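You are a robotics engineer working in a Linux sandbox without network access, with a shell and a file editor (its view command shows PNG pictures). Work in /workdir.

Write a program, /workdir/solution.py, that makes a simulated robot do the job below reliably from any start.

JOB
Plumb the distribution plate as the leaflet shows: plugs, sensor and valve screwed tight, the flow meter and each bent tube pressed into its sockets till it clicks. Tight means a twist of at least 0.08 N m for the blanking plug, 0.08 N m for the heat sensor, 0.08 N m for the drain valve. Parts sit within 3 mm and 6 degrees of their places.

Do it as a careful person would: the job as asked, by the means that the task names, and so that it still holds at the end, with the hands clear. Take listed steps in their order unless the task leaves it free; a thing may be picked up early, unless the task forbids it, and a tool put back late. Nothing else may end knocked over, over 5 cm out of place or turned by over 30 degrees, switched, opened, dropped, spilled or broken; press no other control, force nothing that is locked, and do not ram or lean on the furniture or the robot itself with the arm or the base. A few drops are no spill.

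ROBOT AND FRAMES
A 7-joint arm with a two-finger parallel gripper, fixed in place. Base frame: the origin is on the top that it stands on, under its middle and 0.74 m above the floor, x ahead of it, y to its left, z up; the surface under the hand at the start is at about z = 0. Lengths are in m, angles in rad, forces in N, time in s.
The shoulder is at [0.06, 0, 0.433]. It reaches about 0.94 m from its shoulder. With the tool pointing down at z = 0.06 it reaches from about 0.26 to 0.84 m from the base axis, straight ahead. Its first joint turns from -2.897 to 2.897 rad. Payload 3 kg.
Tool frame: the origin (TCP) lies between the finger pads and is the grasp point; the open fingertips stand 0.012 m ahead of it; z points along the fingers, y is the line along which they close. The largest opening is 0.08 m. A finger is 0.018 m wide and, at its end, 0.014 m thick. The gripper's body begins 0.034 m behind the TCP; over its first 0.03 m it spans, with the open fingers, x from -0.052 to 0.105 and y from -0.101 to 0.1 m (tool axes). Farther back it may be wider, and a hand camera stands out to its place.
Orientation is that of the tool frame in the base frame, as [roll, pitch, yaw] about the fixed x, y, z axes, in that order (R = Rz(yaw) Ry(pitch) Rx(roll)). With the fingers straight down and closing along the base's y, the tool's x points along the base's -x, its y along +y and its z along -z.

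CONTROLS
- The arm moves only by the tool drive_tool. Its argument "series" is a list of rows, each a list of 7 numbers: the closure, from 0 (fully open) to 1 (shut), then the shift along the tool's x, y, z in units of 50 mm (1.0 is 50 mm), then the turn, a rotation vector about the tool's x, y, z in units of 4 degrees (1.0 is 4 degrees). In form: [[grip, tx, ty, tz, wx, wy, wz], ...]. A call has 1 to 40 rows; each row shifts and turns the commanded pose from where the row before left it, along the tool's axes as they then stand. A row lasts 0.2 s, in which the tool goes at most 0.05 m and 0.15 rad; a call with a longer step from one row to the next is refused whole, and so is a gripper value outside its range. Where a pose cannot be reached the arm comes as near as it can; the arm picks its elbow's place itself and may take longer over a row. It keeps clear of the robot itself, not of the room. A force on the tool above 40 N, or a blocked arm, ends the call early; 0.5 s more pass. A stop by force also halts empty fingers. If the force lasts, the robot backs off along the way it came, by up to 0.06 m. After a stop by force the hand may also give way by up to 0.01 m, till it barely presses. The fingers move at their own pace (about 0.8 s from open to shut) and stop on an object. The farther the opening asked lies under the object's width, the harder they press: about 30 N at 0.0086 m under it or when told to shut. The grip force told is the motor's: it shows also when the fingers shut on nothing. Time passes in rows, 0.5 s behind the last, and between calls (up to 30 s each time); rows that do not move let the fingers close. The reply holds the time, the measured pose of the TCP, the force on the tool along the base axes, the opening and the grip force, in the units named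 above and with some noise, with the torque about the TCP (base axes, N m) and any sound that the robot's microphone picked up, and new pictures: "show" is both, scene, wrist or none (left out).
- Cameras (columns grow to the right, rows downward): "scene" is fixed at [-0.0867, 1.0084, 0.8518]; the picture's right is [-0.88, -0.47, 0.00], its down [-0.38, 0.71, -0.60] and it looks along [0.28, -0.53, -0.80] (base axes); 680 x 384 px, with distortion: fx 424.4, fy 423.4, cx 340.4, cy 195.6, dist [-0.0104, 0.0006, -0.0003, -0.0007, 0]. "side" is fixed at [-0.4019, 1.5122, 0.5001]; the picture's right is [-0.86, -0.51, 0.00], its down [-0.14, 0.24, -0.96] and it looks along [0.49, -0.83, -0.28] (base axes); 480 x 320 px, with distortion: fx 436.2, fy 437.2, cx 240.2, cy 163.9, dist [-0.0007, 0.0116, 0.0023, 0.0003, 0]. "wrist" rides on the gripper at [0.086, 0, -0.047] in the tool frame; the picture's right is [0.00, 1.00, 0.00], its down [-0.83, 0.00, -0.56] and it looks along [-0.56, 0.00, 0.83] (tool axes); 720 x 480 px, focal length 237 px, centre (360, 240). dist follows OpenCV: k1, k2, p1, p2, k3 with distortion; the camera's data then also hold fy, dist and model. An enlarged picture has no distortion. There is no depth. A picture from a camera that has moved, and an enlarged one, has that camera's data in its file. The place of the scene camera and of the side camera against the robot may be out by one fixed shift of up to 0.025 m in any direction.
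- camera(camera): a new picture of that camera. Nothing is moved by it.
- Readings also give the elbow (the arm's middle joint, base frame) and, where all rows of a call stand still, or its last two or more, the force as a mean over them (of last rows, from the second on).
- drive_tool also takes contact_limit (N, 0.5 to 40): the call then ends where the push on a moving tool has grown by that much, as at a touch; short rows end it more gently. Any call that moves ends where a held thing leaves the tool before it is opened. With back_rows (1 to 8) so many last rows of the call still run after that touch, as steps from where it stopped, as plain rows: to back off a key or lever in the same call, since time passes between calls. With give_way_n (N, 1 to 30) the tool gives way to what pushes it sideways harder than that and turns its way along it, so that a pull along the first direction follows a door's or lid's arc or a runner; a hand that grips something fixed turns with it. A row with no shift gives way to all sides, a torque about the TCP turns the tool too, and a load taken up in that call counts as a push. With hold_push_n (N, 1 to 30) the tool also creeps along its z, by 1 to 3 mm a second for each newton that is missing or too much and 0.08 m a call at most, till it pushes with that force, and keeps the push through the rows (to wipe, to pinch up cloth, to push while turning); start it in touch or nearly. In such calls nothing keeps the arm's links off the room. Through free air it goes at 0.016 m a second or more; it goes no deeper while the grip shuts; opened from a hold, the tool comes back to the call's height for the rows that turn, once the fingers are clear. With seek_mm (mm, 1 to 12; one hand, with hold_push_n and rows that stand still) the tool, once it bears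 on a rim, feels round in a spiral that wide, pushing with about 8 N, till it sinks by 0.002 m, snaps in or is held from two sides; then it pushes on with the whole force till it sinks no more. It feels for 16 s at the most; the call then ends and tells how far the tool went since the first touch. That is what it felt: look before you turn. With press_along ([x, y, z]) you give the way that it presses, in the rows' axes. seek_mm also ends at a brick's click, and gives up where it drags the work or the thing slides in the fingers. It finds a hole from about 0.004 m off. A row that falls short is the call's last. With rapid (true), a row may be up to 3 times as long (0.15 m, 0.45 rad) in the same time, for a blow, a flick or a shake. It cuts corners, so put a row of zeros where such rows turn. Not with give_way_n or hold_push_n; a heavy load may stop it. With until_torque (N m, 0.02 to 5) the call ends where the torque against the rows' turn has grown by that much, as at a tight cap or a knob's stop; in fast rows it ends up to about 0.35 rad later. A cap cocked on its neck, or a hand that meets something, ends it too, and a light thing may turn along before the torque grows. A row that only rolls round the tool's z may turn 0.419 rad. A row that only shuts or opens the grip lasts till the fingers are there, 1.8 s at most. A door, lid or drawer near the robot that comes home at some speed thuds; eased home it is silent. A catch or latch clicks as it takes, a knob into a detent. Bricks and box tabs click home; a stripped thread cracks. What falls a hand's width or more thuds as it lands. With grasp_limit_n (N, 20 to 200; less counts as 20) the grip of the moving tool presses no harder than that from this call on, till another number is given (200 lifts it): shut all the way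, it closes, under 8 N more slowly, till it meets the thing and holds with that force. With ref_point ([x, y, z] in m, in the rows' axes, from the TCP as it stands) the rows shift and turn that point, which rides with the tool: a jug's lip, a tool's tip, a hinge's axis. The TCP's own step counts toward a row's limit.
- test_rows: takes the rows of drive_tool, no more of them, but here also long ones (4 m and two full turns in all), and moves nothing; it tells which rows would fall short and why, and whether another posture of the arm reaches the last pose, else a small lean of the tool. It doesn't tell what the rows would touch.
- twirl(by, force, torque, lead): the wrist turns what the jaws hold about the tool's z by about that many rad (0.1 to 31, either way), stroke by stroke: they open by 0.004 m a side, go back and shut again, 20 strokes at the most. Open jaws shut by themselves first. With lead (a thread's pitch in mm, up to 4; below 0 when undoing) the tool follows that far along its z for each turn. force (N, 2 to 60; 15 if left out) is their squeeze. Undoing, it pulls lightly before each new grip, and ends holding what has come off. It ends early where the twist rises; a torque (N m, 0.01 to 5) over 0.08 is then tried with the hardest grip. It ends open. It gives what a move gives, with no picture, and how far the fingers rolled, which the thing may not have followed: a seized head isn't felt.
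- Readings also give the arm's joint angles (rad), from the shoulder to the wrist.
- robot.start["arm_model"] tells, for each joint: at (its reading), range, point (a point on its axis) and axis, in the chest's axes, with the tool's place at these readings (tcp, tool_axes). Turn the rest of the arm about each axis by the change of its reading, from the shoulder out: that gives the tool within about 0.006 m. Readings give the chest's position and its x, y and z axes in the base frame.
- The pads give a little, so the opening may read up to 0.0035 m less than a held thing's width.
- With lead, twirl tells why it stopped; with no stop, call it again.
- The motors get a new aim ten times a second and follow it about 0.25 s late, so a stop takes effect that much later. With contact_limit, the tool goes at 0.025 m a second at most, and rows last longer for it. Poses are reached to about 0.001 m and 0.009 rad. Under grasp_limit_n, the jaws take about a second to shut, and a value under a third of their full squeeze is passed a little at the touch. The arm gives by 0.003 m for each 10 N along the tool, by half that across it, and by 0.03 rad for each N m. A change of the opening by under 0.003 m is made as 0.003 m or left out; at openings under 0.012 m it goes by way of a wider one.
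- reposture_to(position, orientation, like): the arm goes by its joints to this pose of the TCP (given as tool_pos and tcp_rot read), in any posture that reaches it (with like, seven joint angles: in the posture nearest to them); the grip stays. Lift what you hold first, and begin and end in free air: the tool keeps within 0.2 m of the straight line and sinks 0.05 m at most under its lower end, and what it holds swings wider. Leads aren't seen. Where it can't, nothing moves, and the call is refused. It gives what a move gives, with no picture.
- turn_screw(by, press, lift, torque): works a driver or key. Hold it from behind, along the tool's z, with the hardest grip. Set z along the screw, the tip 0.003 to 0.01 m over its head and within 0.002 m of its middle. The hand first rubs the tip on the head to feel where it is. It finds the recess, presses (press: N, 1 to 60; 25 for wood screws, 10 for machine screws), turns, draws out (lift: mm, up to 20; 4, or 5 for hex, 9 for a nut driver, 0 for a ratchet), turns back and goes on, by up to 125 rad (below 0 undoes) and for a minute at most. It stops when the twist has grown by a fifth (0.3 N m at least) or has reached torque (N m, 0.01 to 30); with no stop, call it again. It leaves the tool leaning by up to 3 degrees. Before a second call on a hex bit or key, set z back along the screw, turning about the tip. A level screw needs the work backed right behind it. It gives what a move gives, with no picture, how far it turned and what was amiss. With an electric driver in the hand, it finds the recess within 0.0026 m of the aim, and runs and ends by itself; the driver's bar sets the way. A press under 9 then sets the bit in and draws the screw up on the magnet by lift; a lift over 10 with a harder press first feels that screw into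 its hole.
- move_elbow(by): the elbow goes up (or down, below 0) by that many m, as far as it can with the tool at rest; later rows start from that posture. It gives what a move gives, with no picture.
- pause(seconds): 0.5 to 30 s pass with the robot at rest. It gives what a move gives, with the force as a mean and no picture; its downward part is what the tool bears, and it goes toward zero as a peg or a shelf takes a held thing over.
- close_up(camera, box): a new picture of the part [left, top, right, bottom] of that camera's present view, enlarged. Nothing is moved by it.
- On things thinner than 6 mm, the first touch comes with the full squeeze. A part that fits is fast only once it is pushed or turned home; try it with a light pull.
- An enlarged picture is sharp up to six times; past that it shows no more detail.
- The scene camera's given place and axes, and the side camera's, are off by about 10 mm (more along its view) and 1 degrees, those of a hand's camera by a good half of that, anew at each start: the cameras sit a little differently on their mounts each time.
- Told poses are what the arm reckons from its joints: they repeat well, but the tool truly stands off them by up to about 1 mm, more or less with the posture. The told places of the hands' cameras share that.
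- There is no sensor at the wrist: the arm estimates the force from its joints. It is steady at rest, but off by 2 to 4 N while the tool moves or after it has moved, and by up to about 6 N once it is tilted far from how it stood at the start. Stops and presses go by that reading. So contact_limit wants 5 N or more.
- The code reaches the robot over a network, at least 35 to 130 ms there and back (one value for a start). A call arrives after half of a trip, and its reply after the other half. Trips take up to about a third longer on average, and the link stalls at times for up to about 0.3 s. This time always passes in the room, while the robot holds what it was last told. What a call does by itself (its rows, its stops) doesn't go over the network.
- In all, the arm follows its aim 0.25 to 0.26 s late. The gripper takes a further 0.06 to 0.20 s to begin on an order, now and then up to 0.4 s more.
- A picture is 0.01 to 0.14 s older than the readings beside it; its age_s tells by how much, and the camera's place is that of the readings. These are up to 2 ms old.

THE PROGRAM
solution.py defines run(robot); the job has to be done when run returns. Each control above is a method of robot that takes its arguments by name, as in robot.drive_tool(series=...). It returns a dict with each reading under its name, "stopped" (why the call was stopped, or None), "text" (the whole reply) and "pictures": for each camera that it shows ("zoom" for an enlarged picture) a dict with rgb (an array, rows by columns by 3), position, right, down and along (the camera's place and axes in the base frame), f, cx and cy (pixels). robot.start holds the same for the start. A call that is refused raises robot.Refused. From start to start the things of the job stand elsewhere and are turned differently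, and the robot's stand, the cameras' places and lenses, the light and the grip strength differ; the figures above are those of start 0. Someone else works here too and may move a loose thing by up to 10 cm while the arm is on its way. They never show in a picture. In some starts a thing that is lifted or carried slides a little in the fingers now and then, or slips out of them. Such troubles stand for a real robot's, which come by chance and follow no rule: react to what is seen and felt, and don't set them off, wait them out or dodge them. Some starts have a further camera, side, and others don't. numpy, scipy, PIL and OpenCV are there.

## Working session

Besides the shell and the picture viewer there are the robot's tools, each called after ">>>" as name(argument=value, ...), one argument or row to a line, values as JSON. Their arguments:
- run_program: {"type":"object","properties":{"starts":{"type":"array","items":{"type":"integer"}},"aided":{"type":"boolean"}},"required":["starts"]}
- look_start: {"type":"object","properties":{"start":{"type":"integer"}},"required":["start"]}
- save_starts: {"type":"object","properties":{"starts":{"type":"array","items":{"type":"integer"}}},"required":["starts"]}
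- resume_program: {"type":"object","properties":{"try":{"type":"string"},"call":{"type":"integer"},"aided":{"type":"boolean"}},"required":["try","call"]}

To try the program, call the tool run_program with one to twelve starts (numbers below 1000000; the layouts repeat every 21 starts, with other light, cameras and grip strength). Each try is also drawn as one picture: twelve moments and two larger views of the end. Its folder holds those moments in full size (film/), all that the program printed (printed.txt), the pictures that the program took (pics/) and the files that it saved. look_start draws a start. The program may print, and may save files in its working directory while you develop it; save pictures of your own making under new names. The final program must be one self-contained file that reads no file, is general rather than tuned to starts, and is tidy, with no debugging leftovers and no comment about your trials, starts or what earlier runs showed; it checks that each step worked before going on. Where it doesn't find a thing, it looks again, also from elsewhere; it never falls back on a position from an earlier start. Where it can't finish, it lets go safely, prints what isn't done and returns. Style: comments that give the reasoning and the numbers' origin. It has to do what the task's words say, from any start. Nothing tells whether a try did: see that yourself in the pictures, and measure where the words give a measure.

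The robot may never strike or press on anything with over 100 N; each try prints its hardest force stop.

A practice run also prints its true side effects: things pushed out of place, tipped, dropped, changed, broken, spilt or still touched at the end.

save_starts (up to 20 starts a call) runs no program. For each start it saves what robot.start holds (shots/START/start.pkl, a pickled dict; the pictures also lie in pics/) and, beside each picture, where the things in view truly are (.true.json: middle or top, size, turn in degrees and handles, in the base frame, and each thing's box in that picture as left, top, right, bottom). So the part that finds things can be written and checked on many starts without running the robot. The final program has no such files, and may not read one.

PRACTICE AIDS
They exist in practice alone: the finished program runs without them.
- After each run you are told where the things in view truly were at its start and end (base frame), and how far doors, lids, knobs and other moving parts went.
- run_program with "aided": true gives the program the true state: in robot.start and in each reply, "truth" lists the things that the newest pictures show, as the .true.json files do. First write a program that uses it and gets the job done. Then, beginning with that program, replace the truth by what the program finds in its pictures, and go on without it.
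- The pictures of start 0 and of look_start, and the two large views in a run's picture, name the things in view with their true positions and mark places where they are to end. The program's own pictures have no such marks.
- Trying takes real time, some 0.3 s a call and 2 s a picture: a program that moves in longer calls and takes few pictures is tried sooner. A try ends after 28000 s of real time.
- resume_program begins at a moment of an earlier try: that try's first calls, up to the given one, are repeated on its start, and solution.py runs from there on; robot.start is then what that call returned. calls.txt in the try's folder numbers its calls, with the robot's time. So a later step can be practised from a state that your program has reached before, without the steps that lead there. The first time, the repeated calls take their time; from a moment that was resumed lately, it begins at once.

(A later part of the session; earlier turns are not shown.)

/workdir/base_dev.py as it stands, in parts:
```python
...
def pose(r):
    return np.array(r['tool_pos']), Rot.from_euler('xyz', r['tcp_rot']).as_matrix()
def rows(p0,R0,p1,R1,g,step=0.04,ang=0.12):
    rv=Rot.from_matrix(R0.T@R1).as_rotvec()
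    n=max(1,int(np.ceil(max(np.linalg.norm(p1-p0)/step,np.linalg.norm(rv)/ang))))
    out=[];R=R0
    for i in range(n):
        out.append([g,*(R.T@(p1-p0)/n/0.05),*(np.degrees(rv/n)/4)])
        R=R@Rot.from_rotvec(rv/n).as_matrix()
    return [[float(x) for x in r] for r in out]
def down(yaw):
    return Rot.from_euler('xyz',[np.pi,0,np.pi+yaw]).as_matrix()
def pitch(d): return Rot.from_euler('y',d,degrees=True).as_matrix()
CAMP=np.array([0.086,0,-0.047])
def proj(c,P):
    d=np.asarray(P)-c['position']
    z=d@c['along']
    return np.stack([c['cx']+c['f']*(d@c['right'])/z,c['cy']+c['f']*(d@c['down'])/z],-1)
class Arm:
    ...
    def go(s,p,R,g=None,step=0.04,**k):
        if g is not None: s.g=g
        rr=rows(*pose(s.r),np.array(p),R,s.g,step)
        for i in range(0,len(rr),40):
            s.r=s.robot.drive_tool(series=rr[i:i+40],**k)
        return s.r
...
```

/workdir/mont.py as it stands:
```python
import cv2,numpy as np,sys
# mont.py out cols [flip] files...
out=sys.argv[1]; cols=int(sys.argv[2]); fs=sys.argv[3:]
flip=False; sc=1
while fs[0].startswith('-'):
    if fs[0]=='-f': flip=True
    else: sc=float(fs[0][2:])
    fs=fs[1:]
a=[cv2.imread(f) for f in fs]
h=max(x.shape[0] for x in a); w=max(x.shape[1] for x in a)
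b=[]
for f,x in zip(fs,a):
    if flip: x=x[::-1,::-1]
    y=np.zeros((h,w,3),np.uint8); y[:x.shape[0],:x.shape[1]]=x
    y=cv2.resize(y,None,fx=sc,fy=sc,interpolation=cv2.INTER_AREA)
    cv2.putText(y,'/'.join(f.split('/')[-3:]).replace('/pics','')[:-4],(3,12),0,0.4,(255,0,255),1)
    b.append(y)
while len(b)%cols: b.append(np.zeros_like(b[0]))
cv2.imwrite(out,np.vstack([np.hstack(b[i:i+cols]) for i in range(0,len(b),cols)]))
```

View /workdir/pics/a.png

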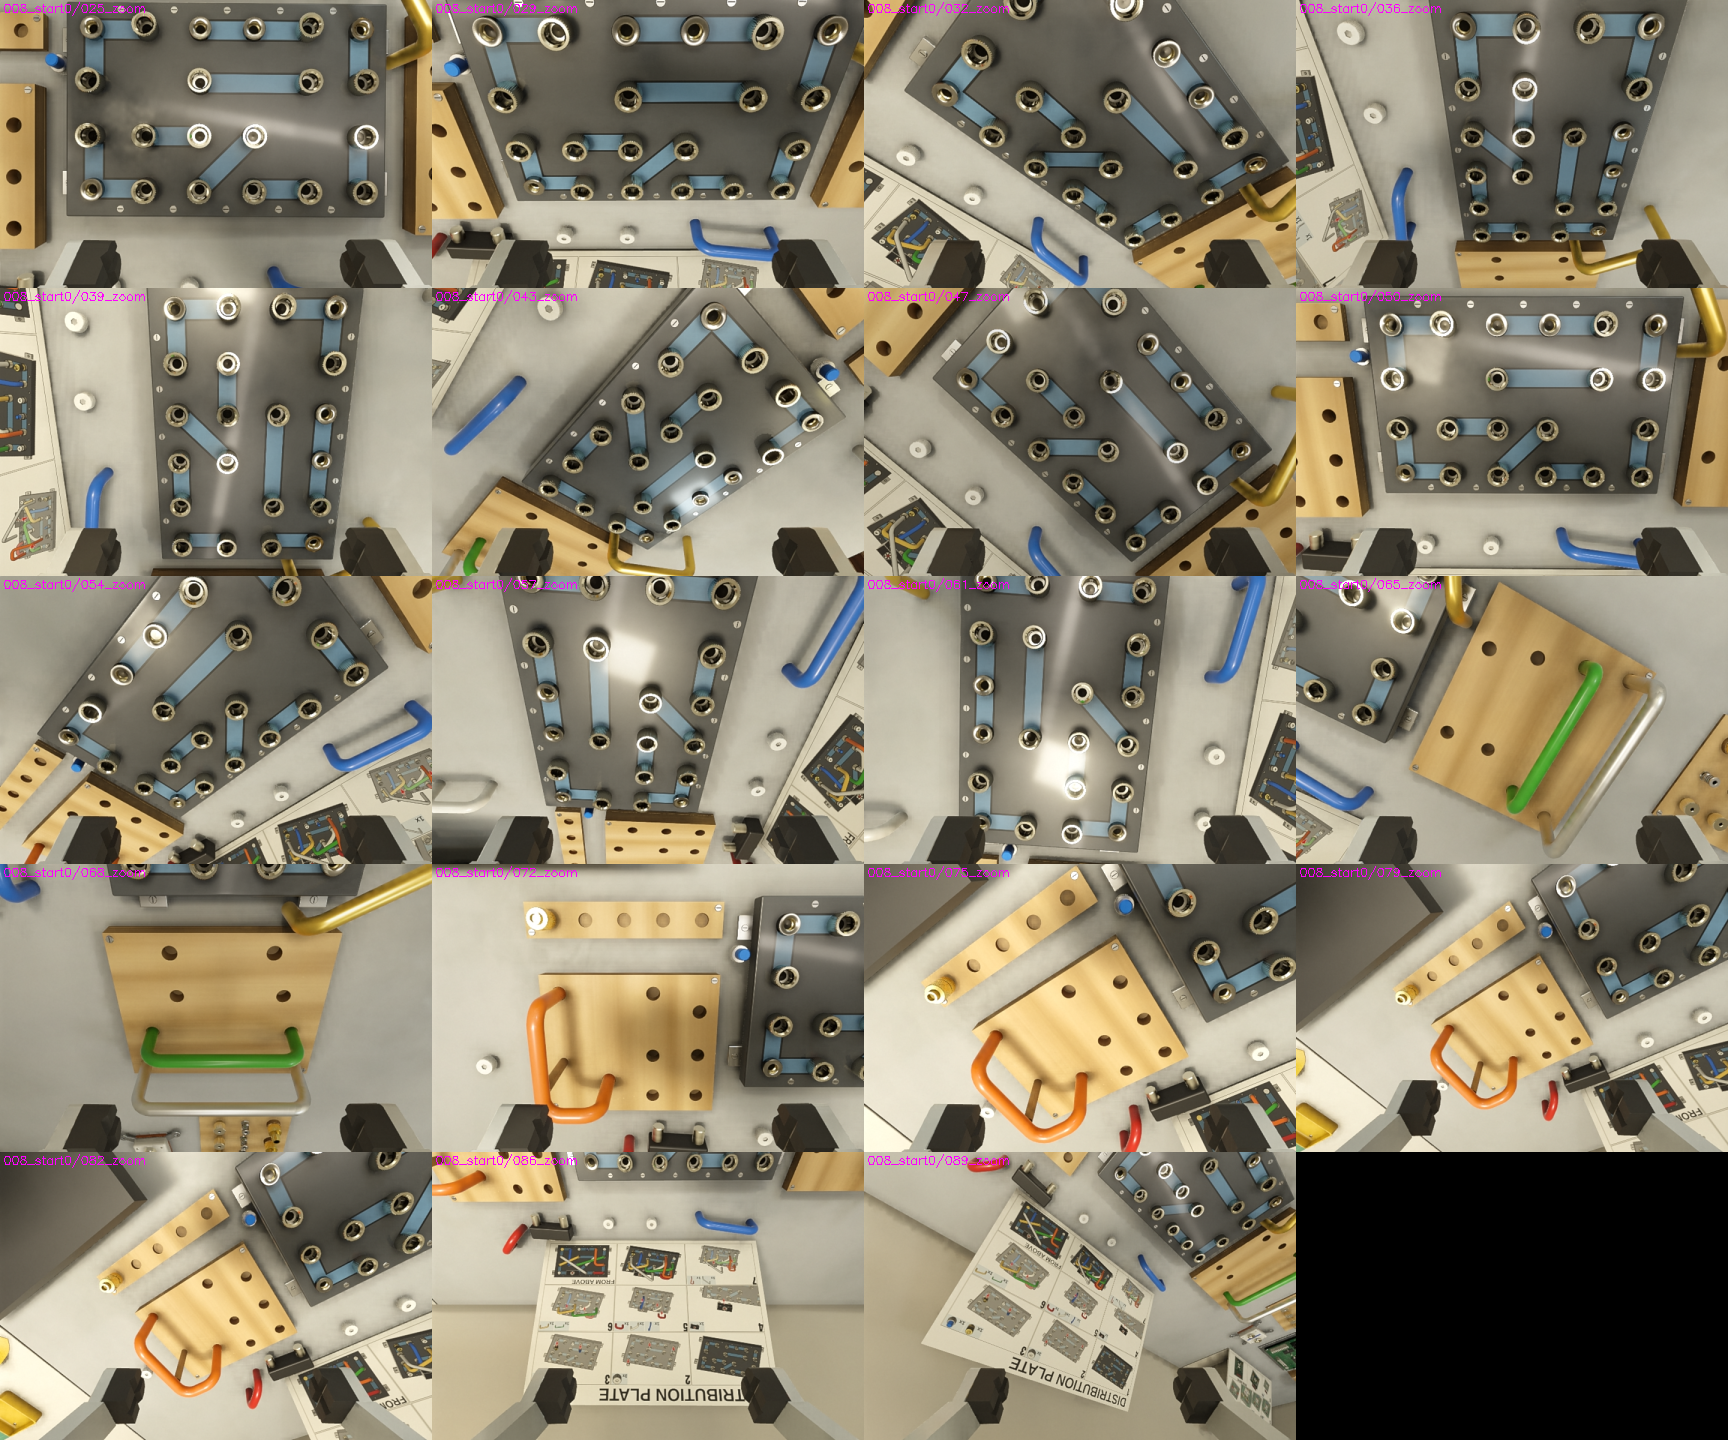

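```bash
mkdir -p /workdir/src /workdir/dev; cd /workdir; cat > dev/p1.py <<'E'
import numpy as np, cv2, pickle
from scipy.spatial.transform import Rotation as Rot
from scipy.optimize import least_squares
def rot(v): return cv2.Rodrigues(np.asarray(v,float))[0]
def frame(R=np.eye(3),p=(0,0,0)):
    T=np.eye(4);T[:3,:3]=R;T[:3,3]=p;return T
def inv(T): return frame(T[:3,:3].T,-T[:3,:3].T@T[:3,3])
def put(T,P): return np.asarray(P)@T[:3,:3].T+T[:3,3]
def nudge(x): return frame(rot(x[3:6]),x[:3])
def grid(c,r,z=0): return np.array([(c-2.5)*.05,(r-1.5)*.05,z])
STR=[((0,3),(0,2)),((1,3),(2,3)),((3,3),(2,2)),((4,3),(5,3)),((5,3),(5,2)),((3,2),(4,2)),((0,1),(0,0)),((1,1),(3,1)),((1,0),(3,0)),((4,0),(5,0)),((5,0),(5,1))]
PORTS=[(0,0),(2,0),(3,0),(5,0),(5,3)]
NODES=[(c,r) for c in range(6) for r in range(4) if (c,r) not in [(1,2),(2,1),(4,1)]]
class View:
    def __init__(s,pic):
        s.rgb=pic['rgb'];s.f=pic['f'];s.c=np.array([pic['cx'],pic['cy']])
        R=np.stack([pic['right'],pic['down'],pic['along']],1);u,_,v=np.linalg.svd(R)
        s.told=frame(u@v,pic['position']);s.T=s.told
    def px(s,P,T=None):
        Q=put(inv(s.T if T is None else T),P)
        return Q[...,:2]/Q[...,2:]*s.f+s.c-0.5
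    def ray(s,uv):
        d=np.append((np.asarray(uv)+0.5-s.c)/s.f,1);d=s.T[:3,:3]@d;return d/np.linalg.norm(d)
def sample(img,uv):
    sh=uv.shape[:-1];m=uv.reshape(-1,sh[-1],2).astype(np.float32)
    o=cv2.remap(img,m,None,cv2.INTER_LINEAR,borderMode=cv2.BORDER_REPLICATE)
    return o.reshape(sh+o.shape[2:])
def stripe_edges(hw):
    P=[];N=[];Tt=[]
    nodes=np.array([grid(*n) for n in NODES])
    for a,b in STR:
        a,b=grid(*a),grid(*b);L=np.linalg.norm(b-a);t=(b-a)/L;n=np.array([-t[1],t[0],0])
        for s in np.arange(0.002,L,0.003):
            for k in (1,-1):
                p=a+t*s+k*hw*n
                if np.linalg.norm(nodes-p,axis=1).min()>0.014: P.append(p);N.append(k*n);Tt.append(t)
    return np.array(P),np.array(N),np.array(Tt)
def measure(v,B,hw,reach):
    P,N,Tt=stripe_edges(hw)
    C=put(inv(B),v.T[:3,3]);nodes=np.array([grid(*n) for n in NODES])
    ok=np.ones(len(P),bool)
    for h in (0.004,0.008,0.012,0.016):
        Q=P+(C-P)*h/C[2];ok&=np.linalg.norm(Q[:,None,:2]-nodes[None,:,:2],axis=2).min(1)>0.014
    uv=v.px(put(B,P));t=v.px(put(B,P+Tt*1e-3))-uv;t/=np.linalg.norm(t,axis=1,keepdims=True)
    n=np.stack([-t[:,1],t[:,0]],1);n*=np.sign(((v.px(put(B,P+N*1e-3))-uv)*n).sum(1))[:,None]
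    H,W=v.rgb.shape[:2];ok&=(uv>8).all(1)&(uv<[W-8,H-8]).all(1)
    P,N,uv,t,n=P[ok],N[ok],uv[ok],t[ok],n[ok]
    img=v.rgb.astype(np.float32);img=img[...,2]-0.4*img[...,0]
    s=np.arange(-reach-1,reach+1.01,0.5)
    pr=sum(sample(img,uv[:,None]+n[:,None]*s[None,:,None]+k*t[:,None]) for k in (-1.5,-.5,.5,1.5))/4
    g=pr[:,:-2]-pr[:,2:];i=g[:,1:-1].argmax(1)+1;k=np.arange(len(g))
    a,b,c=g[k,i-1],g[k,i],g[k,i+1];off=s[i+1]+0.25*(a-c)/np.minimum(a-2*b+c,-1e-6)
    ok=(b>6)&(b>=a)&(b>=c)
    return P[ok],N[ok],(uv+n*off[:,None])[ok],n[ok]
E
cat > dev/t1.py <<'E'
from p1 import *
D=pickle.load(open('../runs/008_start0/cal0.pkl','rb'))
V=[View(d[0]) for d in D]
for d,v in zip(D[:3],V):
    T=frame(Rot.from_euler('xyz',d[1]['tcp_rot']).as_matrix(),d[1]['tool_pos']);print(np.round(inv(T)@v.told,4))
x=np.array([0,0,0,0,0,0, 0.3,0.45,0.02,0,0,-np.pi/2,0.008,0,0,0])
Vs=V[:11]
def setx(x):
    for v in V: v.T=v.told@nudge(x[:6])
    return nudge(x[6:12])
for reach in (14,8,4,2,2):
    B=setx(x);M=[measure(v,B,x[12],reach) for v in Vs];hw=x[12]
    def res(x,split=False):
        B=setx(x);r=[]
        for v,(P,N,uv,n) in zip(Vs,M):
            q=v.px(put(B,P+N*(x[12]-hw)));q=(q-v.c)*(1+x[13])+v.c+x[14:16]
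            r.append(((q-uv)*n).sum(1))
        return r if split else np.concatenate(r+[x[13:14]*(1e4 if reach>2 else 1),x[14:16]*100])
    o=least_squares(res,x,loss='cauchy',f_scale=reach/6,x_scale=1e-3);x=o.x
    print(reach,np.round(x*1e3,2),[(len(r),round(float(np.median(abs(r))),2)) for r in res(x,True)])
# per view free pose
B=setx(x)
for v,(P,N,uv,n),d in zip(Vs,M,D):
    f=lambda y:((v.px(put(B@nudge([*y[:3],0,0,y[3]]),P))-uv)*n).sum(1)
    o=least_squares(f,np.zeros(4),loss='cauchy',f_scale=0.3,x_scale=1e-3)
    print(np.round(o.x*1e3,2),round(np.median(abs(o.fun)),3),d[1]['joint angles'])
pickle.dump(x,open('x0.pkl','wb'))
E
cd dev; python3 t1.py
```

```text
[[ 9.000e-04 -8.272e-01 -5.618e-01  8.530e-02]
 [ 1.000e+00  1.100e-03 -1.000e-04  9.000e-04]
 [ 7.000e-04 -5.618e-01  8.272e-01 -4.780e-02]
 [ 0.000e+00  0.000e+00  0.000e+00  1.000e+00]]
[[ 1.000e-04 -8.269e-01 -5.623e-01  8.530e-02]
 [ 1.000e+00  2.000e-04 -1.000e-04  1.300e-03]
 [ 2.000e-04 -5.623e-01  8.269e-01 -4.750e-02]
 [ 0.000e+00  0.000e+00  0.000e+00  1.000e+00]]
[[ 0.000e+00 -8.261e-01 -5.635e-01  8.470e-02]
 [ 1.000e+00 -6.000e-04  9.000e-04  2.000e-04]
 [-1.100e-03 -5.635e-01  8.261e-01 -4.740e-02]
 [ 0.000e+00  0.000e+00  0.000e+00  1.000e+00]]
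14 [-1.27000e+00 -9.37000e+00  1.05500e+01 -1.63700e+01  1.04400e+01
  1.55100e+01  2.98100e+02  4.54320e+02  1.12500e+01  1.38300e+01
 -9.84000e+00 -1.57842e+03  9.53000e+00  0.00000e+00  2.00000e-02
 -2.00000e-01] [(101, 4.8), (127, 7.44), (72, 6.69), (86, 8.93), (80, 6.77), (92, 8.82), (91, 3.57), (108, 8.12), (149, 7.0), (137, 5.48), (165, 6.94)]
8 [-2.9700e+00 -7.1100e+00  1.2060e+01 -4.4900e+00  1.6980e+01 -1.2760e+01
  2.9809e+02  4.5406e+02  9.1900e+00  1.5560e+01  7.5000e-01 -1.5500e+03
  9.5800e+00 -0.0000e+00 -1.0000e-02 -3.0000e-02] [(93, 4.31), (91, 4.65), (64, 6.09), (58, 2.82), (70, 2.77), (56, 2.22), (68, 1.49), (74, 2.58), (122, 0.96), (117, 1.57), (124, 1.02)]
4 [-4.27000e+00 -8.60000e+00  1.26600e+01 -8.09000e+00  2.12600e+01
 -2.65000e+01  2.98050e+02  4.53750e+02  8.48000e+00  1.53200e+01
  2.85000e+00 -1.53535e+03  9.57000e+00  0.00000e+00 -2.00000e-02
 -5.00000e-02] [(45, 2.05), (48, 2.57), (28, 0.36), (45, 0.51), (49, 1.05), (39, 0.91), (57, 1.25), (59, 0.93), (101, 0.39), (83, 0.52), (87, 0.4)]
2 [-3.34000e+00 -1.06100e+01  7.85000e+00 -1.33300e+01  1.76800e+01
 -2.70200e+01  2.97980e+02  4.53620e+02  7.66000e+00  1.31000e+01
  4.48000e+00 -1.53513e+03  9.49000e+00  2.00600e+01 -0.00000e+00
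 -1.00000e-02] [(27, 1.48), (24, 1.2), (24, 0.19), (31, 0.27), (38, 0.88), (32, 0.37), (49, 1.0), (44, 0.36), (96, 0.32), (74, 0.31), (74, 0.3)]
2 [-1.45000e+00 -1.45100e+01  5.20000e-01 -2.63700e+01  1.17000e+01
 -1.86900e+01  2.98110e+02  4.53920e+02  7.27000e+00  2.72700e+01
  5.19000e+00 -1.54369e+03  9.48000e+00  4.09400e+01 -1.00000e-02
  1.00000e-02] [(15, 2.2), (25, 1.04), (14, 0.63), (24, 0.16), (39, 1.17), (27, 0.2), (35, 0.9), (49, 0.25), (71, 0.59), (53, 0.45), (63, 0.53)]
[1.29 0.17 5.34 1.26] 1.28 [0.583, 0.524, 0.309, 1.988, 0.333, 1.066, 0.653]
[ 1.41 -3.83  5.83  0.74] 0.129 [0.99, 0.26, 0.194, 2.456, -0.101, 0.433, 1.269]
[ 2.75  1.19  2.19 -3.32] 0.314 [0.791, 0.192, 0.307, 2.569, -0.15, 0.394, 0.433]
[ 5.14  0.36  7.48 -1.04] 0.16 [0.586, 0.099, 0.391, 2.604, -0.087, 0.445, -0.517]
[ 2.38  0.7   8.09 -6.47] 0.243 [0.75, 0.34, 0.379, 2.142, -0.323, 1.028, -0.223]
[ 3.93  3.51  4.38 -4.21] 0.071 [0.428, 0.229, 0.471, 2.433, -0.215, 0.517, -1.227]
[ 0.81 -1.44  6.85 18.76] 0.205 [0.714, 0.346, 0.353, 2.128, -0.026, 1.025, 0.283]
[ 0.3  -2.49  9.13  7.45] 0.367 [0.705, 0.29, 0.316, 2.232, 0.274, 0.845, 0.81]
[-3.3  -4.29 10.04 11.65] 0.196 [1.105, 0.318, 0.117, 2.26, -0.063, 0.56, 2.068]
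[-6.61 -0.28 10.38  3.46] 0.215 [2.183, 0.801, -1.089, 2.039, 0.929, 0.916, 2.075]
[-2.52 -0.45 11.67 -7.28] 0.192 [2.21, 0.374, -1.084, 2.461, 1.463, 0.504, 1.386]
```

```bash
cd /workdir/dev; cat >> p1.py <<'E'
def overhead(v,B,x0,y0,nx,ny,res,img=None,z=0):
    xs=x0+res*np.arange(nx);ys=y0+res*np.arange(ny)
    P=np.stack([*np.meshgrid(xs,ys),np.full((ny,nx),z)],-1)
    return cv2.remap(v.rgb if img is None else img,v.px(put(B,P)).astype(np.float32),None,cv2.INTER_LINEAR)
def blueness(rgb):
    f=rgb.astype(np.float32);return np.clip((f[...,2]-f[...,0])/(f.sum(-1)+60),-0.02,0.2)
def stencil(res):
    m=np.zeros((int(.2/res*4),int(.3/res*4)),np.uint8);px=lambda n:tuple(np.round((grid(*n)[:2]+[.15,.1])/res*4).astype(int).tolist())
    for a,b in STR: cv2.line(m,px(a),px(b),255,int(.017/res*4))
    for n in NODES: cv2.circle(m,px(n),int(.012/res*4),0,-1)
    return cv2.resize(m,None,fx=.25,fy=.25,interpolation=cv2.INTER_AREA).astype(np.float32)
def match(v,B,res=.002,rng=.05,yaws=np.radians(np.arange(-3,3.1,1))):
    S=stencil(res);best=(-1,None);b=blueness(v.rgb)
    for y in yaws:
        A=B@nudge([0,0,0,0,0,y]);n=int(rng/res)
        I=overhead(v,A,-.15-rng+res/2,-.1-rng+res/2,S.shape[1]+2*n,S.shape[0]+2*n,res,b)
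        _,s,_,(i,j)=cv2.minMaxLoc(cv2.matchTemplate(I,S,cv2.TM_CCOEFF_NORMED))
        if s>best[0]: best=(s,A@nudge([(i-n)*res,(j-n)*res,0,0,0,0]))
    return best
E
cat > t1.py <<'E'
from p1 import *
np.set_printoptions(suppress=True,linewidth=200)
D=pickle.load(open('../runs/008_start0/cal0.pkl','rb'))
V=[View(d[0]) for d in D]
x=np.array([0,0,0,0,0,0, 0.3,0.45,0.025,0,0,-np.pi/2,0.0085,0,0,0])
Vs=V[:11];M=[]
for v in Vs:
    s,B=match(v,nudge(x[6:12]))
    for reach in (6,4,2,2):
        P,N,uv,n=measure(v,B,x[12],reach)
        f=lambda y:np.r_[((v.px(put(B@nudge(y),P))-uv)*n).sum(1),y[3:5]*30]
        o=least_squares(f,np.zeros(6),loss='cauchy',f_scale=reach/6,x_scale=1e-3);B=B@nudge(o.x)
    print(round(s,2),np.round(B[:3,3]*1e3,1),len(P),np.median(abs(o.fun)).round(2));M.append((P,N,uv,n))
def setx(x):
    for v in V: v.T=v.told@nudge(x[:6])
    return frame(rot([x[9],x[10],0])@rot([0,0,x[11]]),x[6:9])
hw=x[12]
for reach in (3,2):
    def res(x,split=False):
        B=setx(x);r=[]
        for v,(P,N,uv,n) in zip(Vs,M):
            q=v.px(put(B,P+N*(x[12]-hw)));q=(q-v.c)*(1+x[13])+v.c+x[14:16]
            r.append(((q-uv)*n).sum(1))
        return r if split else np.concatenate(r+[x[13:14]*(1e5 if reach>2 else 1),x[14:16]*100])
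    o=least_squares(res,x,loss='soft_l1',f_scale=reach/6,x_scale=1e-3);x=o.x
    print(reach,np.round(x*1e3,2),[(len(r),round(float(np.median(abs(r))),2)) for r in res(x,True)])
    if reach==3: x0=x.copy()
x=x0
B=setx(x)
for v,(P,N,uv,n),d in zip(Vs,M,D):
    f=lambda y:((v.px(put(B@nudge([*y[:3],0,0,y[3]]),P+N*(x[12]-hw)))-uv)*n).sum(1)
    o=least_squares(f,np.zeros(4),loss='cauchy',f_scale=0.3,x_scale=1e-3)
    print(np.round(o.x*1e3,2),round(np.median(abs(o.fun)),3),d[1]['joint angles'])
pickle.dump(x,open('x0.pkl','wb'))
E
python3 t1.py
```

```text
0.88 [270.2 461.3  22.2] 246 0.15
0.84 [272.2 460.9  23. ] 232 0.1
0.78 [267.7 460.9  23.3] 190 0.12
0.83 [264.4 458.2  23.4] 213 0.09
0.86 [264.2 457.3  22.7] 239 0.08
0.77 [264.2 454.1  23.5] 215 0.07
0.82 [266.7 460.5  23. ] 215 0.08
0.85 [271.  461.1  22.4] 241 0.1
0.73 [275.2 457.6  22.9] 197 0.08
0.73 [275.9 453.9  23.7] 192 0.09
0.84 [275.9 455.2  22.8] 226 0.13
3 [   -4.04     0.98    -3.73     4.55    -4.84     6.6    269.94   456.      26.09    -2.43     1.38 -1577.74     8.51     0.       0.89    -0.33] [(246, 0.21), (232, 0.26), (190, 0.2), (213, 0.15), (239, 0.26), (215, 0.17), (215, 0.18), (241, 0.27), (197, 0.56), (192, 0.34), (226, 0.43)]
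2 [   -4.11     0.74    -5.26     3.71    -4.56     5.75   269.94   455.98    25.94    -2.53     0.71 -1576.97     8.51     6.19     0.66    -0.03] [(246, 0.19), (232, 0.22), (190, 0.21), (213, 0.18), (239, 0.24), (215, 0.21), (215, 0.13), (241, 0.23), (197, 0.49), (192, 0.34), (226, 0.46)]
[0.   0.08 0.02 0.97] 0.199 [0.583, 0.524, 0.309, 1.988, 0.333, 1.066, 0.653]
[ 0.24  0.04 -0.05 -1.13] 0.102 [0.99, 0.26, 0.194, 2.456, -0.101, 0.433, 1.269]
[ 0.24  0.07  0.15 -0.71] 0.119 [0.791, 0.192, 0.307, 2.569, -0.15, 0.394, 0.433]
[-0.04  0.05  0.2  -0.74] 0.104 [0.586, 0.099, 0.391, 2.604, -0.087, 0.445, -0.517]
[-0.23 -0.18 -0.05  0.47] 0.127 [0.75, 0.34, 0.379, 2.142, -0.323, 1.028, -0.223]
[-0.34  0.05  0.21 -0.47] 0.089 [0.428, 0.229, 0.471, 2.433, -0.215, 0.517, -1.227]
[ 0.11 -0.07  0.29  0.68] 0.099 [0.714, 0.346, 0.353, 2.128, -0.026, 1.025, 0.283]
[ 0.19 -0.12 -0.03  0.85] 0.101 [0.705, 0.29, 0.316, 2.232, 0.274, 0.845, 0.81]
[ 0.24 -0.26 -0.34 -1.17] 0.071 [1.105, 0.318, 0.117, 2.26, -0.063, 0.56, 2.068]
[ 0.08  0.23 -0.12 -0.12] 0.153 [2.183, 0.801, -1.089, 2.039, 0.929, 0.916, 2.075]
[-0.03  0.39  0.26  0.33] 0.147 [2.21, 0.374, -1.084, 2.461, 1.463, 0.504, 1.386]
```

```bash
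cd /workdir/dev; cat > t2.py <<'E'
from p1 import *
np.set_printoptions(suppress=True,linewidth=200)
D=pickle.load(open('../runs/008_start0/cal0.pkl','rb'))
V=[View(d[0]) for d in D];x=pickle.load(open('x0.pkl','rb'))
for v in V: v.T=v.told@nudge(x[:6])
I=np.eye(4)
def sweep(name,x0,x1,y0,y1,zs,idx,res=.0005,B=I):
    best=[]
    for z in zs:
        O=[overhead(V[i],B,x0,y0,int((x1-x0)/res),int((y1-y0)/res),res,z=z).astype(np.float32).mean(-1) for i in idx]
        H=[cv2.GaussianBlur(o,(0,0),1)-cv2.GaussianBlur(o,(0,0),3) for o in O];H=[np.tanh(h/8) for h in H];H=[h/np.linalg.norm(h) for h in H]
        best.append(np.linalg.norm(np.mean(H,0)))
    z=zs[int(np.argmax(best))];print(name,'z',round(z,4),round(max(best),2));return z
zs=np.arange(-.005,.045,.0005)
sweep('rackA',.25,.33,.17,.265,zs,[13,14,15,16])
sweep('strip',.18,.20,.11,.26,zs,[13,14,15,16])
sweep('rackB',.23,.36,.645,.72,zs,[11,12])
B=frame(rot([0,0,x[11]]),[x[6],x[7],0])
for n in [(3,1),(2,2),(1,1),(3,2)]:
    g=grid(*n);sweep('sock',g[0]-.011,g[0]+.011,g[1]-.011,g[1]+.011,np.arange(.02,.05,.0005),range(11),.0002,B)
for n in [(2,0),(3,0),(5,3)]:
    g=grid(*n);sweep('port',g[0]-.009,g[0]+.009,g[1]-.009,g[1]+.009,np.arange(.02,.05,.0005),[0,4,5,7,8,9,10],.0002,B)
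def show(x0,x1,y0,y1,z,idx,res=.0005,B=I,step=.01):
    O=np.median([overhead(V[i],B,x0,y0,int((x1-x0)/res),int((y1-y0)/res),res,z=z) for i in idx],0).astype(np.uint8)[...,::-1].copy()
    for t in np.arange(np.ceil(x0/step)*step,x1,step):
        u=int(round((t-x0)/res));O[::4,u:u+1]=(255,0,255)
        if round(t/step)%2==0: cv2.putText(O,'%d'%round(t*1e3),(u-10,10),0,.35,(255,0,0),1)
    for t in np.arange(np.ceil(y0/step)*step,y1,step):
        u=int(round((t-y0)/res));O[u:u+1,::4]=(255,0,255)
        if round(t/step)%2==0: cv2.putText(O,'%d'%round(t*1e3),(0,u+4),0,.35,(255,0,0),1)
    return O
import sys
a=show(.15,.43,.05,.32,.02,[13,14,15,16],.0004);b=show(.16,.44,.6,.87,.02,[11,12],.0004)
cv2.imwrite('../pics/a.png',np.hstack([a[:670,:699],b[:670,:699]]))
E
python3 t2.py
```

```text
rackA z 0.02 0.97
strip z 0.0095 0.98
rackB z 0.0195 0.98
sock z 0.0415 0.57
sock z 0.0415 0.59
sock z 0.041 0.62
sock z 0.0415 0.62
port z 0.03 0.54
port z 0.0305 0.55
port z 0.0315 0.58
```

View /workdir/pics/a.png

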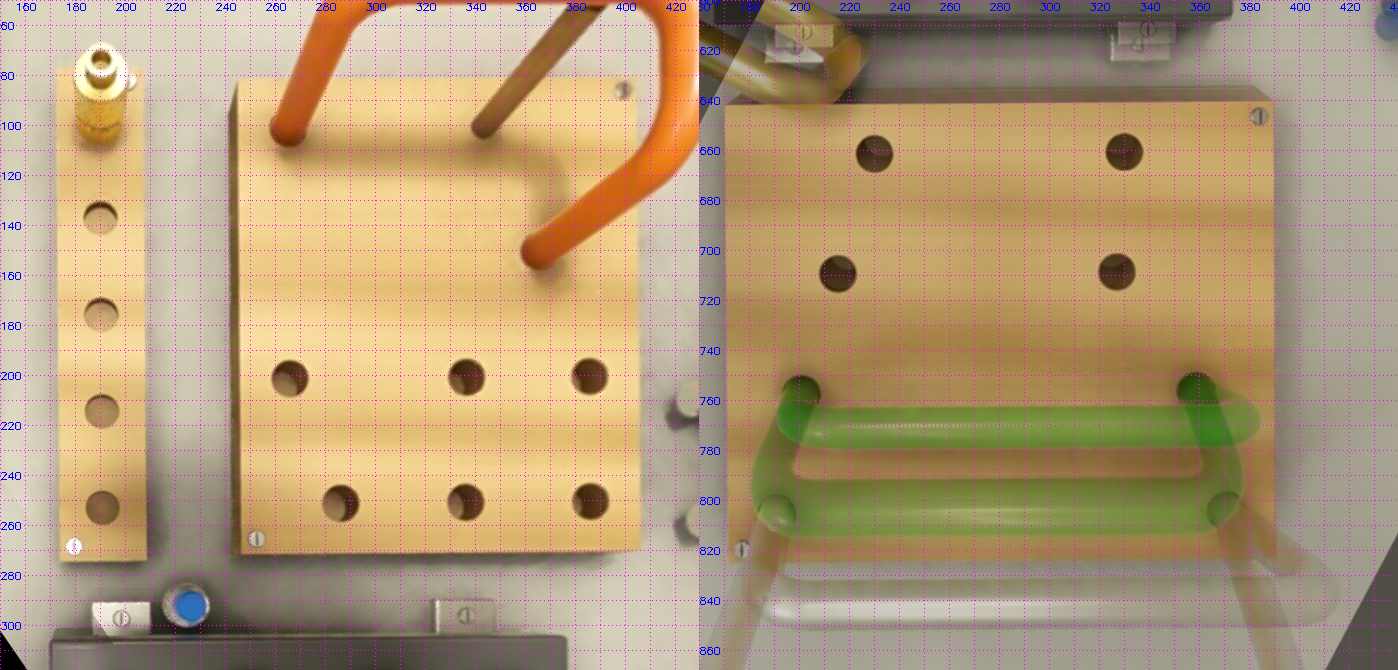

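```bash
cd /workdir; cat base_dev.py > solution.py; cat >> solution.py <<'E'
def run(robot):
    a=Arm(robot)
    a.go([0.35,0.0,0.25],down(0))
    def test(p,R):
        p=np.array(p);up=p-R[:,2]*0.06
        mid=up+[0.03,0,0.12]
        rr=rows(*pose(a.r),mid,R,0,0.1,0.3)+rows(mid,R,up,R,0,0.1)+rows(up,R,p,R,0,0.1)
        t=robot.test_rows(series=rr)
        return t['text'].replace('\n',' ')[:170]
    for p in ([0.19,-0.01,0.03],[0.24,0,0.015]):
      for yaw in (0,1.57,3.1):
        for t in (0,15,30,45):
            print(p,yaw,t,test(p,Rot.from_euler('y',t,degrees=True).as_matrix()@down(yaw)))
    print(robot.test_rows(series=[[0,0,0,0,0,0,0]]))
    out=[]
    def shot(cam,c,yaw):
        d=np.array(c)-cam;hz=np.arctan2(d[1],d[0]);el=np.degrees(np.arctan2(np.hypot(*d[:2]),-d[2]))
        R=down(hz)@pitch(34-el)
        a.go(cam-R@CAMP,R)
        z=robot.camera(camera='wrist')
        out.append((z['pictures']['wrist'],{k:v for k,v in a.r.items() if k!='pictures'}))
    a.go([0.35,0.1,0.35],down(1.5))
    shot(np.array([0.45,0.1,0.33]),[0.1,0.15,0.08],0)
    a.go([0.35,0.1,0.35],down(1.5))
    a.go([0.2,0.35,0.35],down(2.5))
    shot(np.array([0.35,0.3,0.3]),[0.1,0.1,0.08],0)
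    shot(np.array([0.15,0.45,0.3]),[0.0,0.15,0.08],0)
    pickle.dump(out,open('cal.pkl','wb'))
E
```

```text
(no output)
```

>>> run_program(
  starts=[0],
  aided=true,
)

```text
start 0: the program ran to its end; ended at 21 s after 35 calls; force stops 0; side effects: none; picture: runs/009_start0/film.png
truly, at the start (base frame, m): blanking plug middle [0.449, 0.419, 0.008], turned -161.0 degrees; blanking plug middle [0.448, 0.339, 0.008], turned -145.0 degrees; blanking plug middle [0.352, 0.007, 0.008], turned 16.0 degrees; heat sensor middle [0.224, 0.291, 0.014], turned 17.0 degrees; drain valve middle [0.19, 0.09, 0.024], turned 90.0 degrees; flow meter middle [0.453, 0.231, 0.014], turned 86.0 degrees; red bent tube middle [0.478, 0.153, 0.025], turned -45.0 degrees; white bent tube middle [0.054, 0.312, 0.026], turned 137.0 degrees; blue bent tube middle [0.444, 0.556, 0.025], turned -9.0 degrees; gold bent tube middle [0.169, 0.599, 0.037], turned 1.0 degrees; green bent tube middle [0.28, 0.757, 0.04], turned -18.0 degrees; orange bent tube middle [0.316, 0.124, 0.051], turned -90.0 degrees; silver bent tube middle [0.281, 0.804, 0.052], turned 34.0 degrees; leaflet middle [0.583, 0.418, 0.133], turned -90.0 degrees
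truly, at the end (base frame, m): blanking plug middle [0.449, 0.419, 0.008], turned -161.0 degrees; blanking plug middle [0.448, 0.339, 0.008], turned -145.0 degrees; blanking plug middle [0.352, 0.007, 0.008], turned 16.0 degrees; heat sensor middle [0.224, 0.291, 0.014], turned 17.0 degrees; drain valve middle [0.19, 0.09, 0.024], turned 90.0 degrees; flow meter middle [0.453, 0.231, 0.014], turned 86.0 degrees; red bent tube middle [0.478, 0.153, 0.025], turned -45.0 degrees; white bent tube middle [0.054, 0.312, 0.026], turned 137.0 degrees; blue bent tube middle [0.444, 0.556, 0.025], turned -9.0 degrees; gold bent tube middle [0.169, 0.599, 0.037], turned 1.0 degrees; green bent tube middle [0.28, 0.757, 0.04], turned -18.0 degrees; orange bent tube middle [0.316, 0.124, 0.051], turned -90.0 degrees; silver bent tube middle [0.281, 0.804, 0.052], turned 34.0 degrees

[0.24, 0, 0.015] 1.57 45 every row is in reach
[0.24, 0, 0.015] 3.1 0 would fall short: row 3, 4, 5, 6, 7, 8, 9, 10, 11, 12, 13, 14 (row 3: the arm would meet the robot's body; short by 0.01 m and 0.314 rad; another posture of the arm reach
[0.24, 0, 0.015] 3.1 15 would fall short: row 11, 12, 13, 14 (row 11: the arm would meet the robot's body; short by 0.002 m and 0.07 rad; another posture of the arm reaches the last pose)
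[0.24, 0, 0.015] 3.1 30 every row is in reach
[0.24, 0, 0.015] 3.1 45 every row is in reach
{'stopped': None, 'text': 'every row is in reach', 'every row is in reach': '', 'truth': [{'name': 'blanking plug', 'centre': [0.449, 0.419, 0.008], 'size': [0.019, 0.019, 0.016], 'yaw': -161.0, 'tilt': 0, 'foot_top_z': [0.0, 0.016]}, {'name': 'blanking plug', 'centre': [0.448, 0.339, 0.008], 'size': [0.019, 0.019, 0.016], 'yaw': -145.0, 'tilt': 0, 'foot_top_z': [0.0, 0.016]}, {'name': 'blanking plug', 'centre': [0.352, 0.007, 0.008], 'size': [0.019, 0.019, 0.016], 'yaw': 16.0, 'tilt': 0, 'foot_top_z': [0.0, 0.016]}, {'name': 'heat sensor', 'centre': [0.224, 0.291, 0.014], 'size': [0.018, 0.018, 0.029], 'yaw': 17.0, 'tilt': 0, 'foot_top_z': [0.0, 0.029]}, {'name': 'drain valve', 'centre': [0.19, 0.09, 0.024], 'size': [0.021, 0.021, 0.038], 'yaw': 90.0, 'tilt': 0, 'foot_top_z': [0.005, 0.043]}, {'name': 'flow meter', 'centre': [0.453, 0.231, 0.014], 'size': [0.072, 0.028, 0.042], 'yaw': 86.0, 'tilt': 90, 'foot_top_z': [0.0, 0.028]}, {'name': 'red bent tube', 'centre': [0.478, 0.153, 0.025], 'size': [0.068, 0.014, 0.049], 'yaw': -45.0, 'tilt': 0, 'foot_top_z': [0.0, 0.049]}, {'name': 'white bent tube', 'centre': [0.054, 0.312, 0.026], 'size': [0.068, 0.068, 0.052], 'yaw': 137.0, 'tilt': 0, 'foot_top_z': [0.0, 0.052]}, {'name': 'blue bent tube', 'centre': [0.444, 0.556, 0.025], 'size': [0.014, 0.118, 0.049], 'yaw': -9.0, 'tilt': 0, 'foot_top_z': [0.0, 0.049]}, {'name': 'gold bent tube', 'centre': [0.169, 0.599, 0.037], 'size': [0.121, 0.069, 0.073], 'yaw': 1.0, 'tilt': 0, 'foot_top_z': [0.0, 0.073]}, {'name': 'green bent tube', 'centre': [0.28, 0.757, 0.04], 'size': [0.171, 0.069, 0.073], 'yaw': -18.0, 'tilt': 0, 'foot_top_z': [0.004, 0.077]}, {'name': 'orange bent tube', 'centre': [0.316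, 0.124, 0.051], 'size': [0.07, 0.12, 0.093], 'yaw': -90.0, 'tilt': 0, 'foot_top_z': [0.004, 0.097]}, {'name': 'silver bent tube', 'centre': [0.281, 0.804, 0.052], 'size': [0.17, 0.119, 0.096], 'yaw': 34.0, 'tilt': 0, 'foot_top_z': [0.004, 0.1]}], 'pictures': {}}
```

```bash
cd /workdir; head -24 runs/009_start0/printed.txt | cut -c1-190;  python3 mont.py pics/a.png 2 runs/009_start0/pics/0[1-9]*wrist.png shots/21/pics/000_side.png
```

```text
[0.19, -0.01, 0.03] 0 0 would fall short: row 1, 2, 3, 4, 5 (row 1: the arm would meet the robot's body; short by 0.054 m and 0.0 rad; no clear posture reaches the last pose from here)
[0.19, -0.01, 0.03] 0 15 would fall short: row 1, 2, 3, 4, 5 (row 1: the arm would meet the robot's body; short by 0.034 m and 0.07 rad; no clear posture reaches the last pose from here; it 
[0.19, -0.01, 0.03] 0 30 would fall short: row 5 (row 5: the arm would meet the robot's body; short by 0.059 m and 0.0 rad; no clear posture reaches the last pose from here; it does with the
[0.19, -0.01, 0.03] 0 45 every row is in reach
[0.19, -0.01, 0.03] 1.57 0 would fall short: row 1, 2, 3, 4, 5, 6, 7, 8, 9 (row 1: the arm would meet the robot's body; short by 0.008 m and 0.105 rad; no clear posture reaches the last pose
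[0.19, -0.01, 0.03] 1.57 15 would fall short: row 2, 3, 4, 5, 6, 7, 8, 9 (row 2: the arm would meet the robot's body; short by 0.016 m and 0.227 rad; no clear posture reaches the last pose f
[0.19, -0.01, 0.03] 1.57 30 would fall short: row 7, 8, 9 (row 7: the arm would meet the robot's body; short by 0.031 m and 0.0 rad; no clear posture reaches the last pose from here; it does
[0.19, -0.01, 0.03] 1.57 45 would fall short: row 9 (row 9: the arm would meet the robot's body; short by 0.009 m and 0.0 rad; no clear posture reaches the last pose from here; it does with 
[0.19, -0.01, 0.03] 3.1 0 would fall short: row 2, 3, 4, 5, 6, 7, 8, 9, 10, 11, 12, 13, 14 (row 2: the arm would meet the robot's body; short by 0.01 m and 0.227 rad; no clear posture reache
[0.19, -0.01, 0.03] 3.1 15 would fall short: row 2, 3, 4, 5, 6, 7, 8, 9, 10, 11, 12, 13, 14 (row 2: the arm would meet the robot's body; short by 0.005 m and 0.122 rad; another posture of th
[0.19, -0.01, 0.03] 3.1 30 would fall short: row 12 (row 12: the arm would meet the robot's body; short by 0.062 m and 0.0 rad; another posture of the arm reaches the last pose)
[0.19, -0.01, 0.03] 3.1 45 every row is in reach
[0.24, 0, 0.015] 0 0 would fall short: row 1, 2, 3, 4 (row 1: the arm would meet the robot's body; short by 0.081 m and 0.0 rad; no clear posture reaches the last pose from here; it does wit
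[0.24, 0, 0.015] 0 15 would fall short: row 1, 2, 3, 4 (row 1: the arm would meet the robot's body; short by 0.008 m and 0.017 rad; another posture of the arm reaches the last pose)
[0.24, 0, 0.015] 0 30 every row is in reach
[0.24, 0, 0.015] 0 45 every row is in reach
[0.24, 0, 0.015] 1.57 0 would fall short: row 2, 3, 4, 5, 6, 7, 8, 9 (row 2: the arm would meet the robot's body; short by 0.016 m and 0.244 rad; no clear posture reaches the last pose from 
[0.24, 0, 0.015] 1.57 15 would fall short: row 6, 7, 8, 9 (row 6: the arm would meet the robot's body; short by 0.006 m and 0.105 rad; another posture of the arm reaches the last pose)
[0.24, 0, 0.015] 1.57 30 every row is in reach
[0.24, 0, 0.015] 1.57 45 every row is in reach
[0.24, 0, 0.015] 3.1 0 would fall short: row 3, 4, 5, 6, 7, 8, 9, 10, 11, 12, 13, 14 (row 3: the arm would meet the robot's body; short by 0.01 m and 0.314 rad; another posture of the arm re
[0.24, 0, 0.015] 3.1 15 would fall short: row 11, 12, 13, 14 (row 11: the arm would meet the robot's body; short by 0.002 m and 0.07 rad; another posture of the arm reaches the last pose)
[0.24, 0, 0.015] 3.1 30 every row is in reach
[0.24, 0, 0.015] 3.1 45 every row is in reach
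```

View /workdir/pics/a.png

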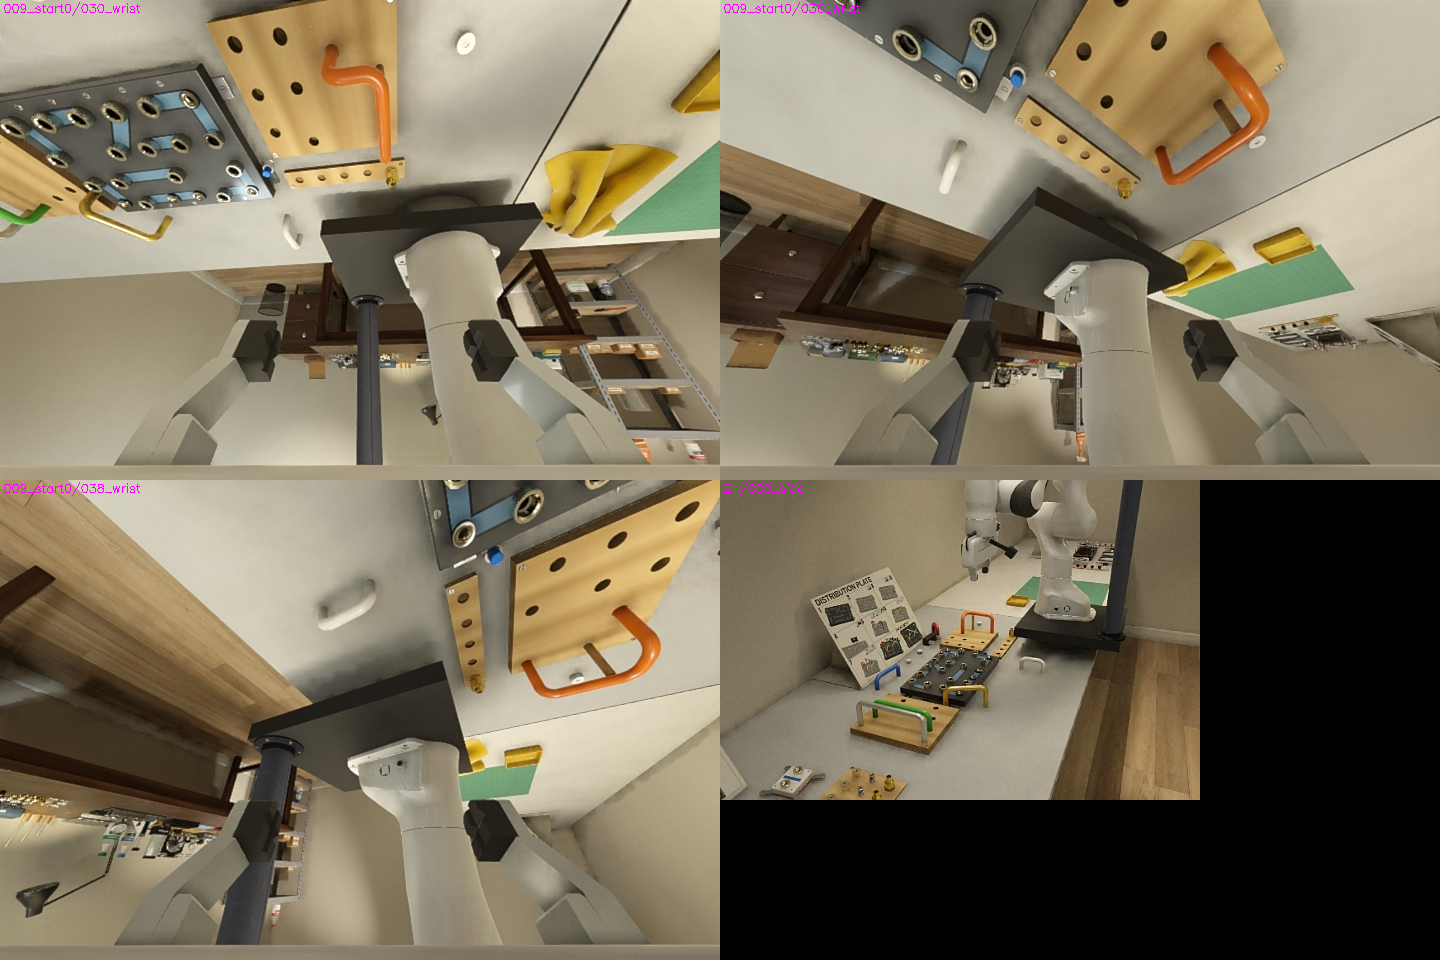

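```bash
cd /workdir/dev; cat > t3.py <<'E'
from p1 import *
np.set_printoptions(suppress=True,linewidth=200,precision=4)
x=pickle.load(open('x0.pkl','rb'))
def load(f):
    V=[View(d[0]) for d in pickle.load(open(f,'rb'))]
    for v in V: v.T=v.told@nudge(x[:6])
    return V
def tri(obs):
    A=np.zeros((3,3));b=np.zeros(3)
    for v,uv in obs:
        d=v.ray(uv);M=np.eye(3)-np.outer(d,d);A+=M;b+=M@v.T[:3,3]
    p=np.linalg.solve(A,b);return p,[np.linalg.norm(v.px(p)-uv).round(1) for v,uv in obs]
V=load('../runs/009_start0/cal.pkl')
print(tri([(V[0],(322,220)),(V[1],(318,187)),(V[2],(443,181))]))
print(tri([(V[0],(321,235)),(V[1],(318,205)),(V[2],(448,196))]))
print(tri([(V[0],(533,203)),(V[1],(464,266))]),tri([(V[0],(542,218)),(V[1],(467,281))]))
print(tri([(V[0],(331,292)),(V[1],(240,288)),(V[2],(250,255))]))
print('pole',tri([(V[0],(367,300)),(V[1],(263,293)),(V[2],(279,266))]))
def hit(v,uv,z):
    d=v.ray(uv);return v.T[:3,3]+d*(z-v.T[2,3])/d[2]
print('edge',hit(V[2],(0,12),0),hit(V[2],(250,205),0),hit(V[0],(0,283),0),hit(V[0],(320,264),0))
print('seam',hit(V[0],(636,0),0),hit(V[0],(535,200),0))
W=load('../runs/008_start0/cal0.pkl')
im=np.hstack([W[17].rgb,W[18].rgb]);cv2.imwrite('../pics/a.png',im[...,::-1])
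f=lambda u,v,c,r:((u-432*c)/.6,(v-288*r)/.6)
print('leaf',tri([(W[17],f(522,1404,1,4)),(W[18],f(922,1344,2,4))]),tri([(W[17],f(758,1240,1,4)),(W[18],f(1154,1294,2,4))]),hit(W[17],f(758,1240,1,4),0),hit(W[17],f(545,1241,1,4),0))
E
python3 t3.py
```

```text
(array([0.1481, 0.2156, 0.071 ]), [np.float64(0.1), np.float64(0.0), np.float64(0.2)])
(array([0.1481, 0.2145, 0.1007]), [np.float64(1.1), np.float64(1.8), np.float64(2.3)])
(array([ 0.1461, -0.1247,  0.0731]), [np.float64(0.1), np.float64(0.1)]) (array([ 0.143 , -0.1274,  0.103 ]), [np.float64(0.7), np.float64(0.6)])
(array([-0.1243,  0.2468,  0.1146]), [np.float64(10.7), np.float64(13.8), np.float64(14.2)])
pole (array([-0.1625,  0.172 ,  0.1034]), [np.float64(0.7), np.float64(1.9), np.float64(1.3)])
edge [-0.1837  0.5493  0.    ] [-0.19    0.2485  0.    ] [-0.1095  1.416   0.    ] [-0.1285  0.3052  0.    ]
seam [ 0.3578 -0.1591  0.    ] [ 0.0677 -0.1899  0.    ]
leaf (array([0.6333, 0.2098, 0.2663]), [np.float64(1.1), np.float64(1.4)]) (array([ 0.4944,  0.6395, -0.0037]), [np.float64(0.0), np.float64(0.0)]) [0.4924 0.6374 0.    ] [0.4898 0.2027 0.    ]
```

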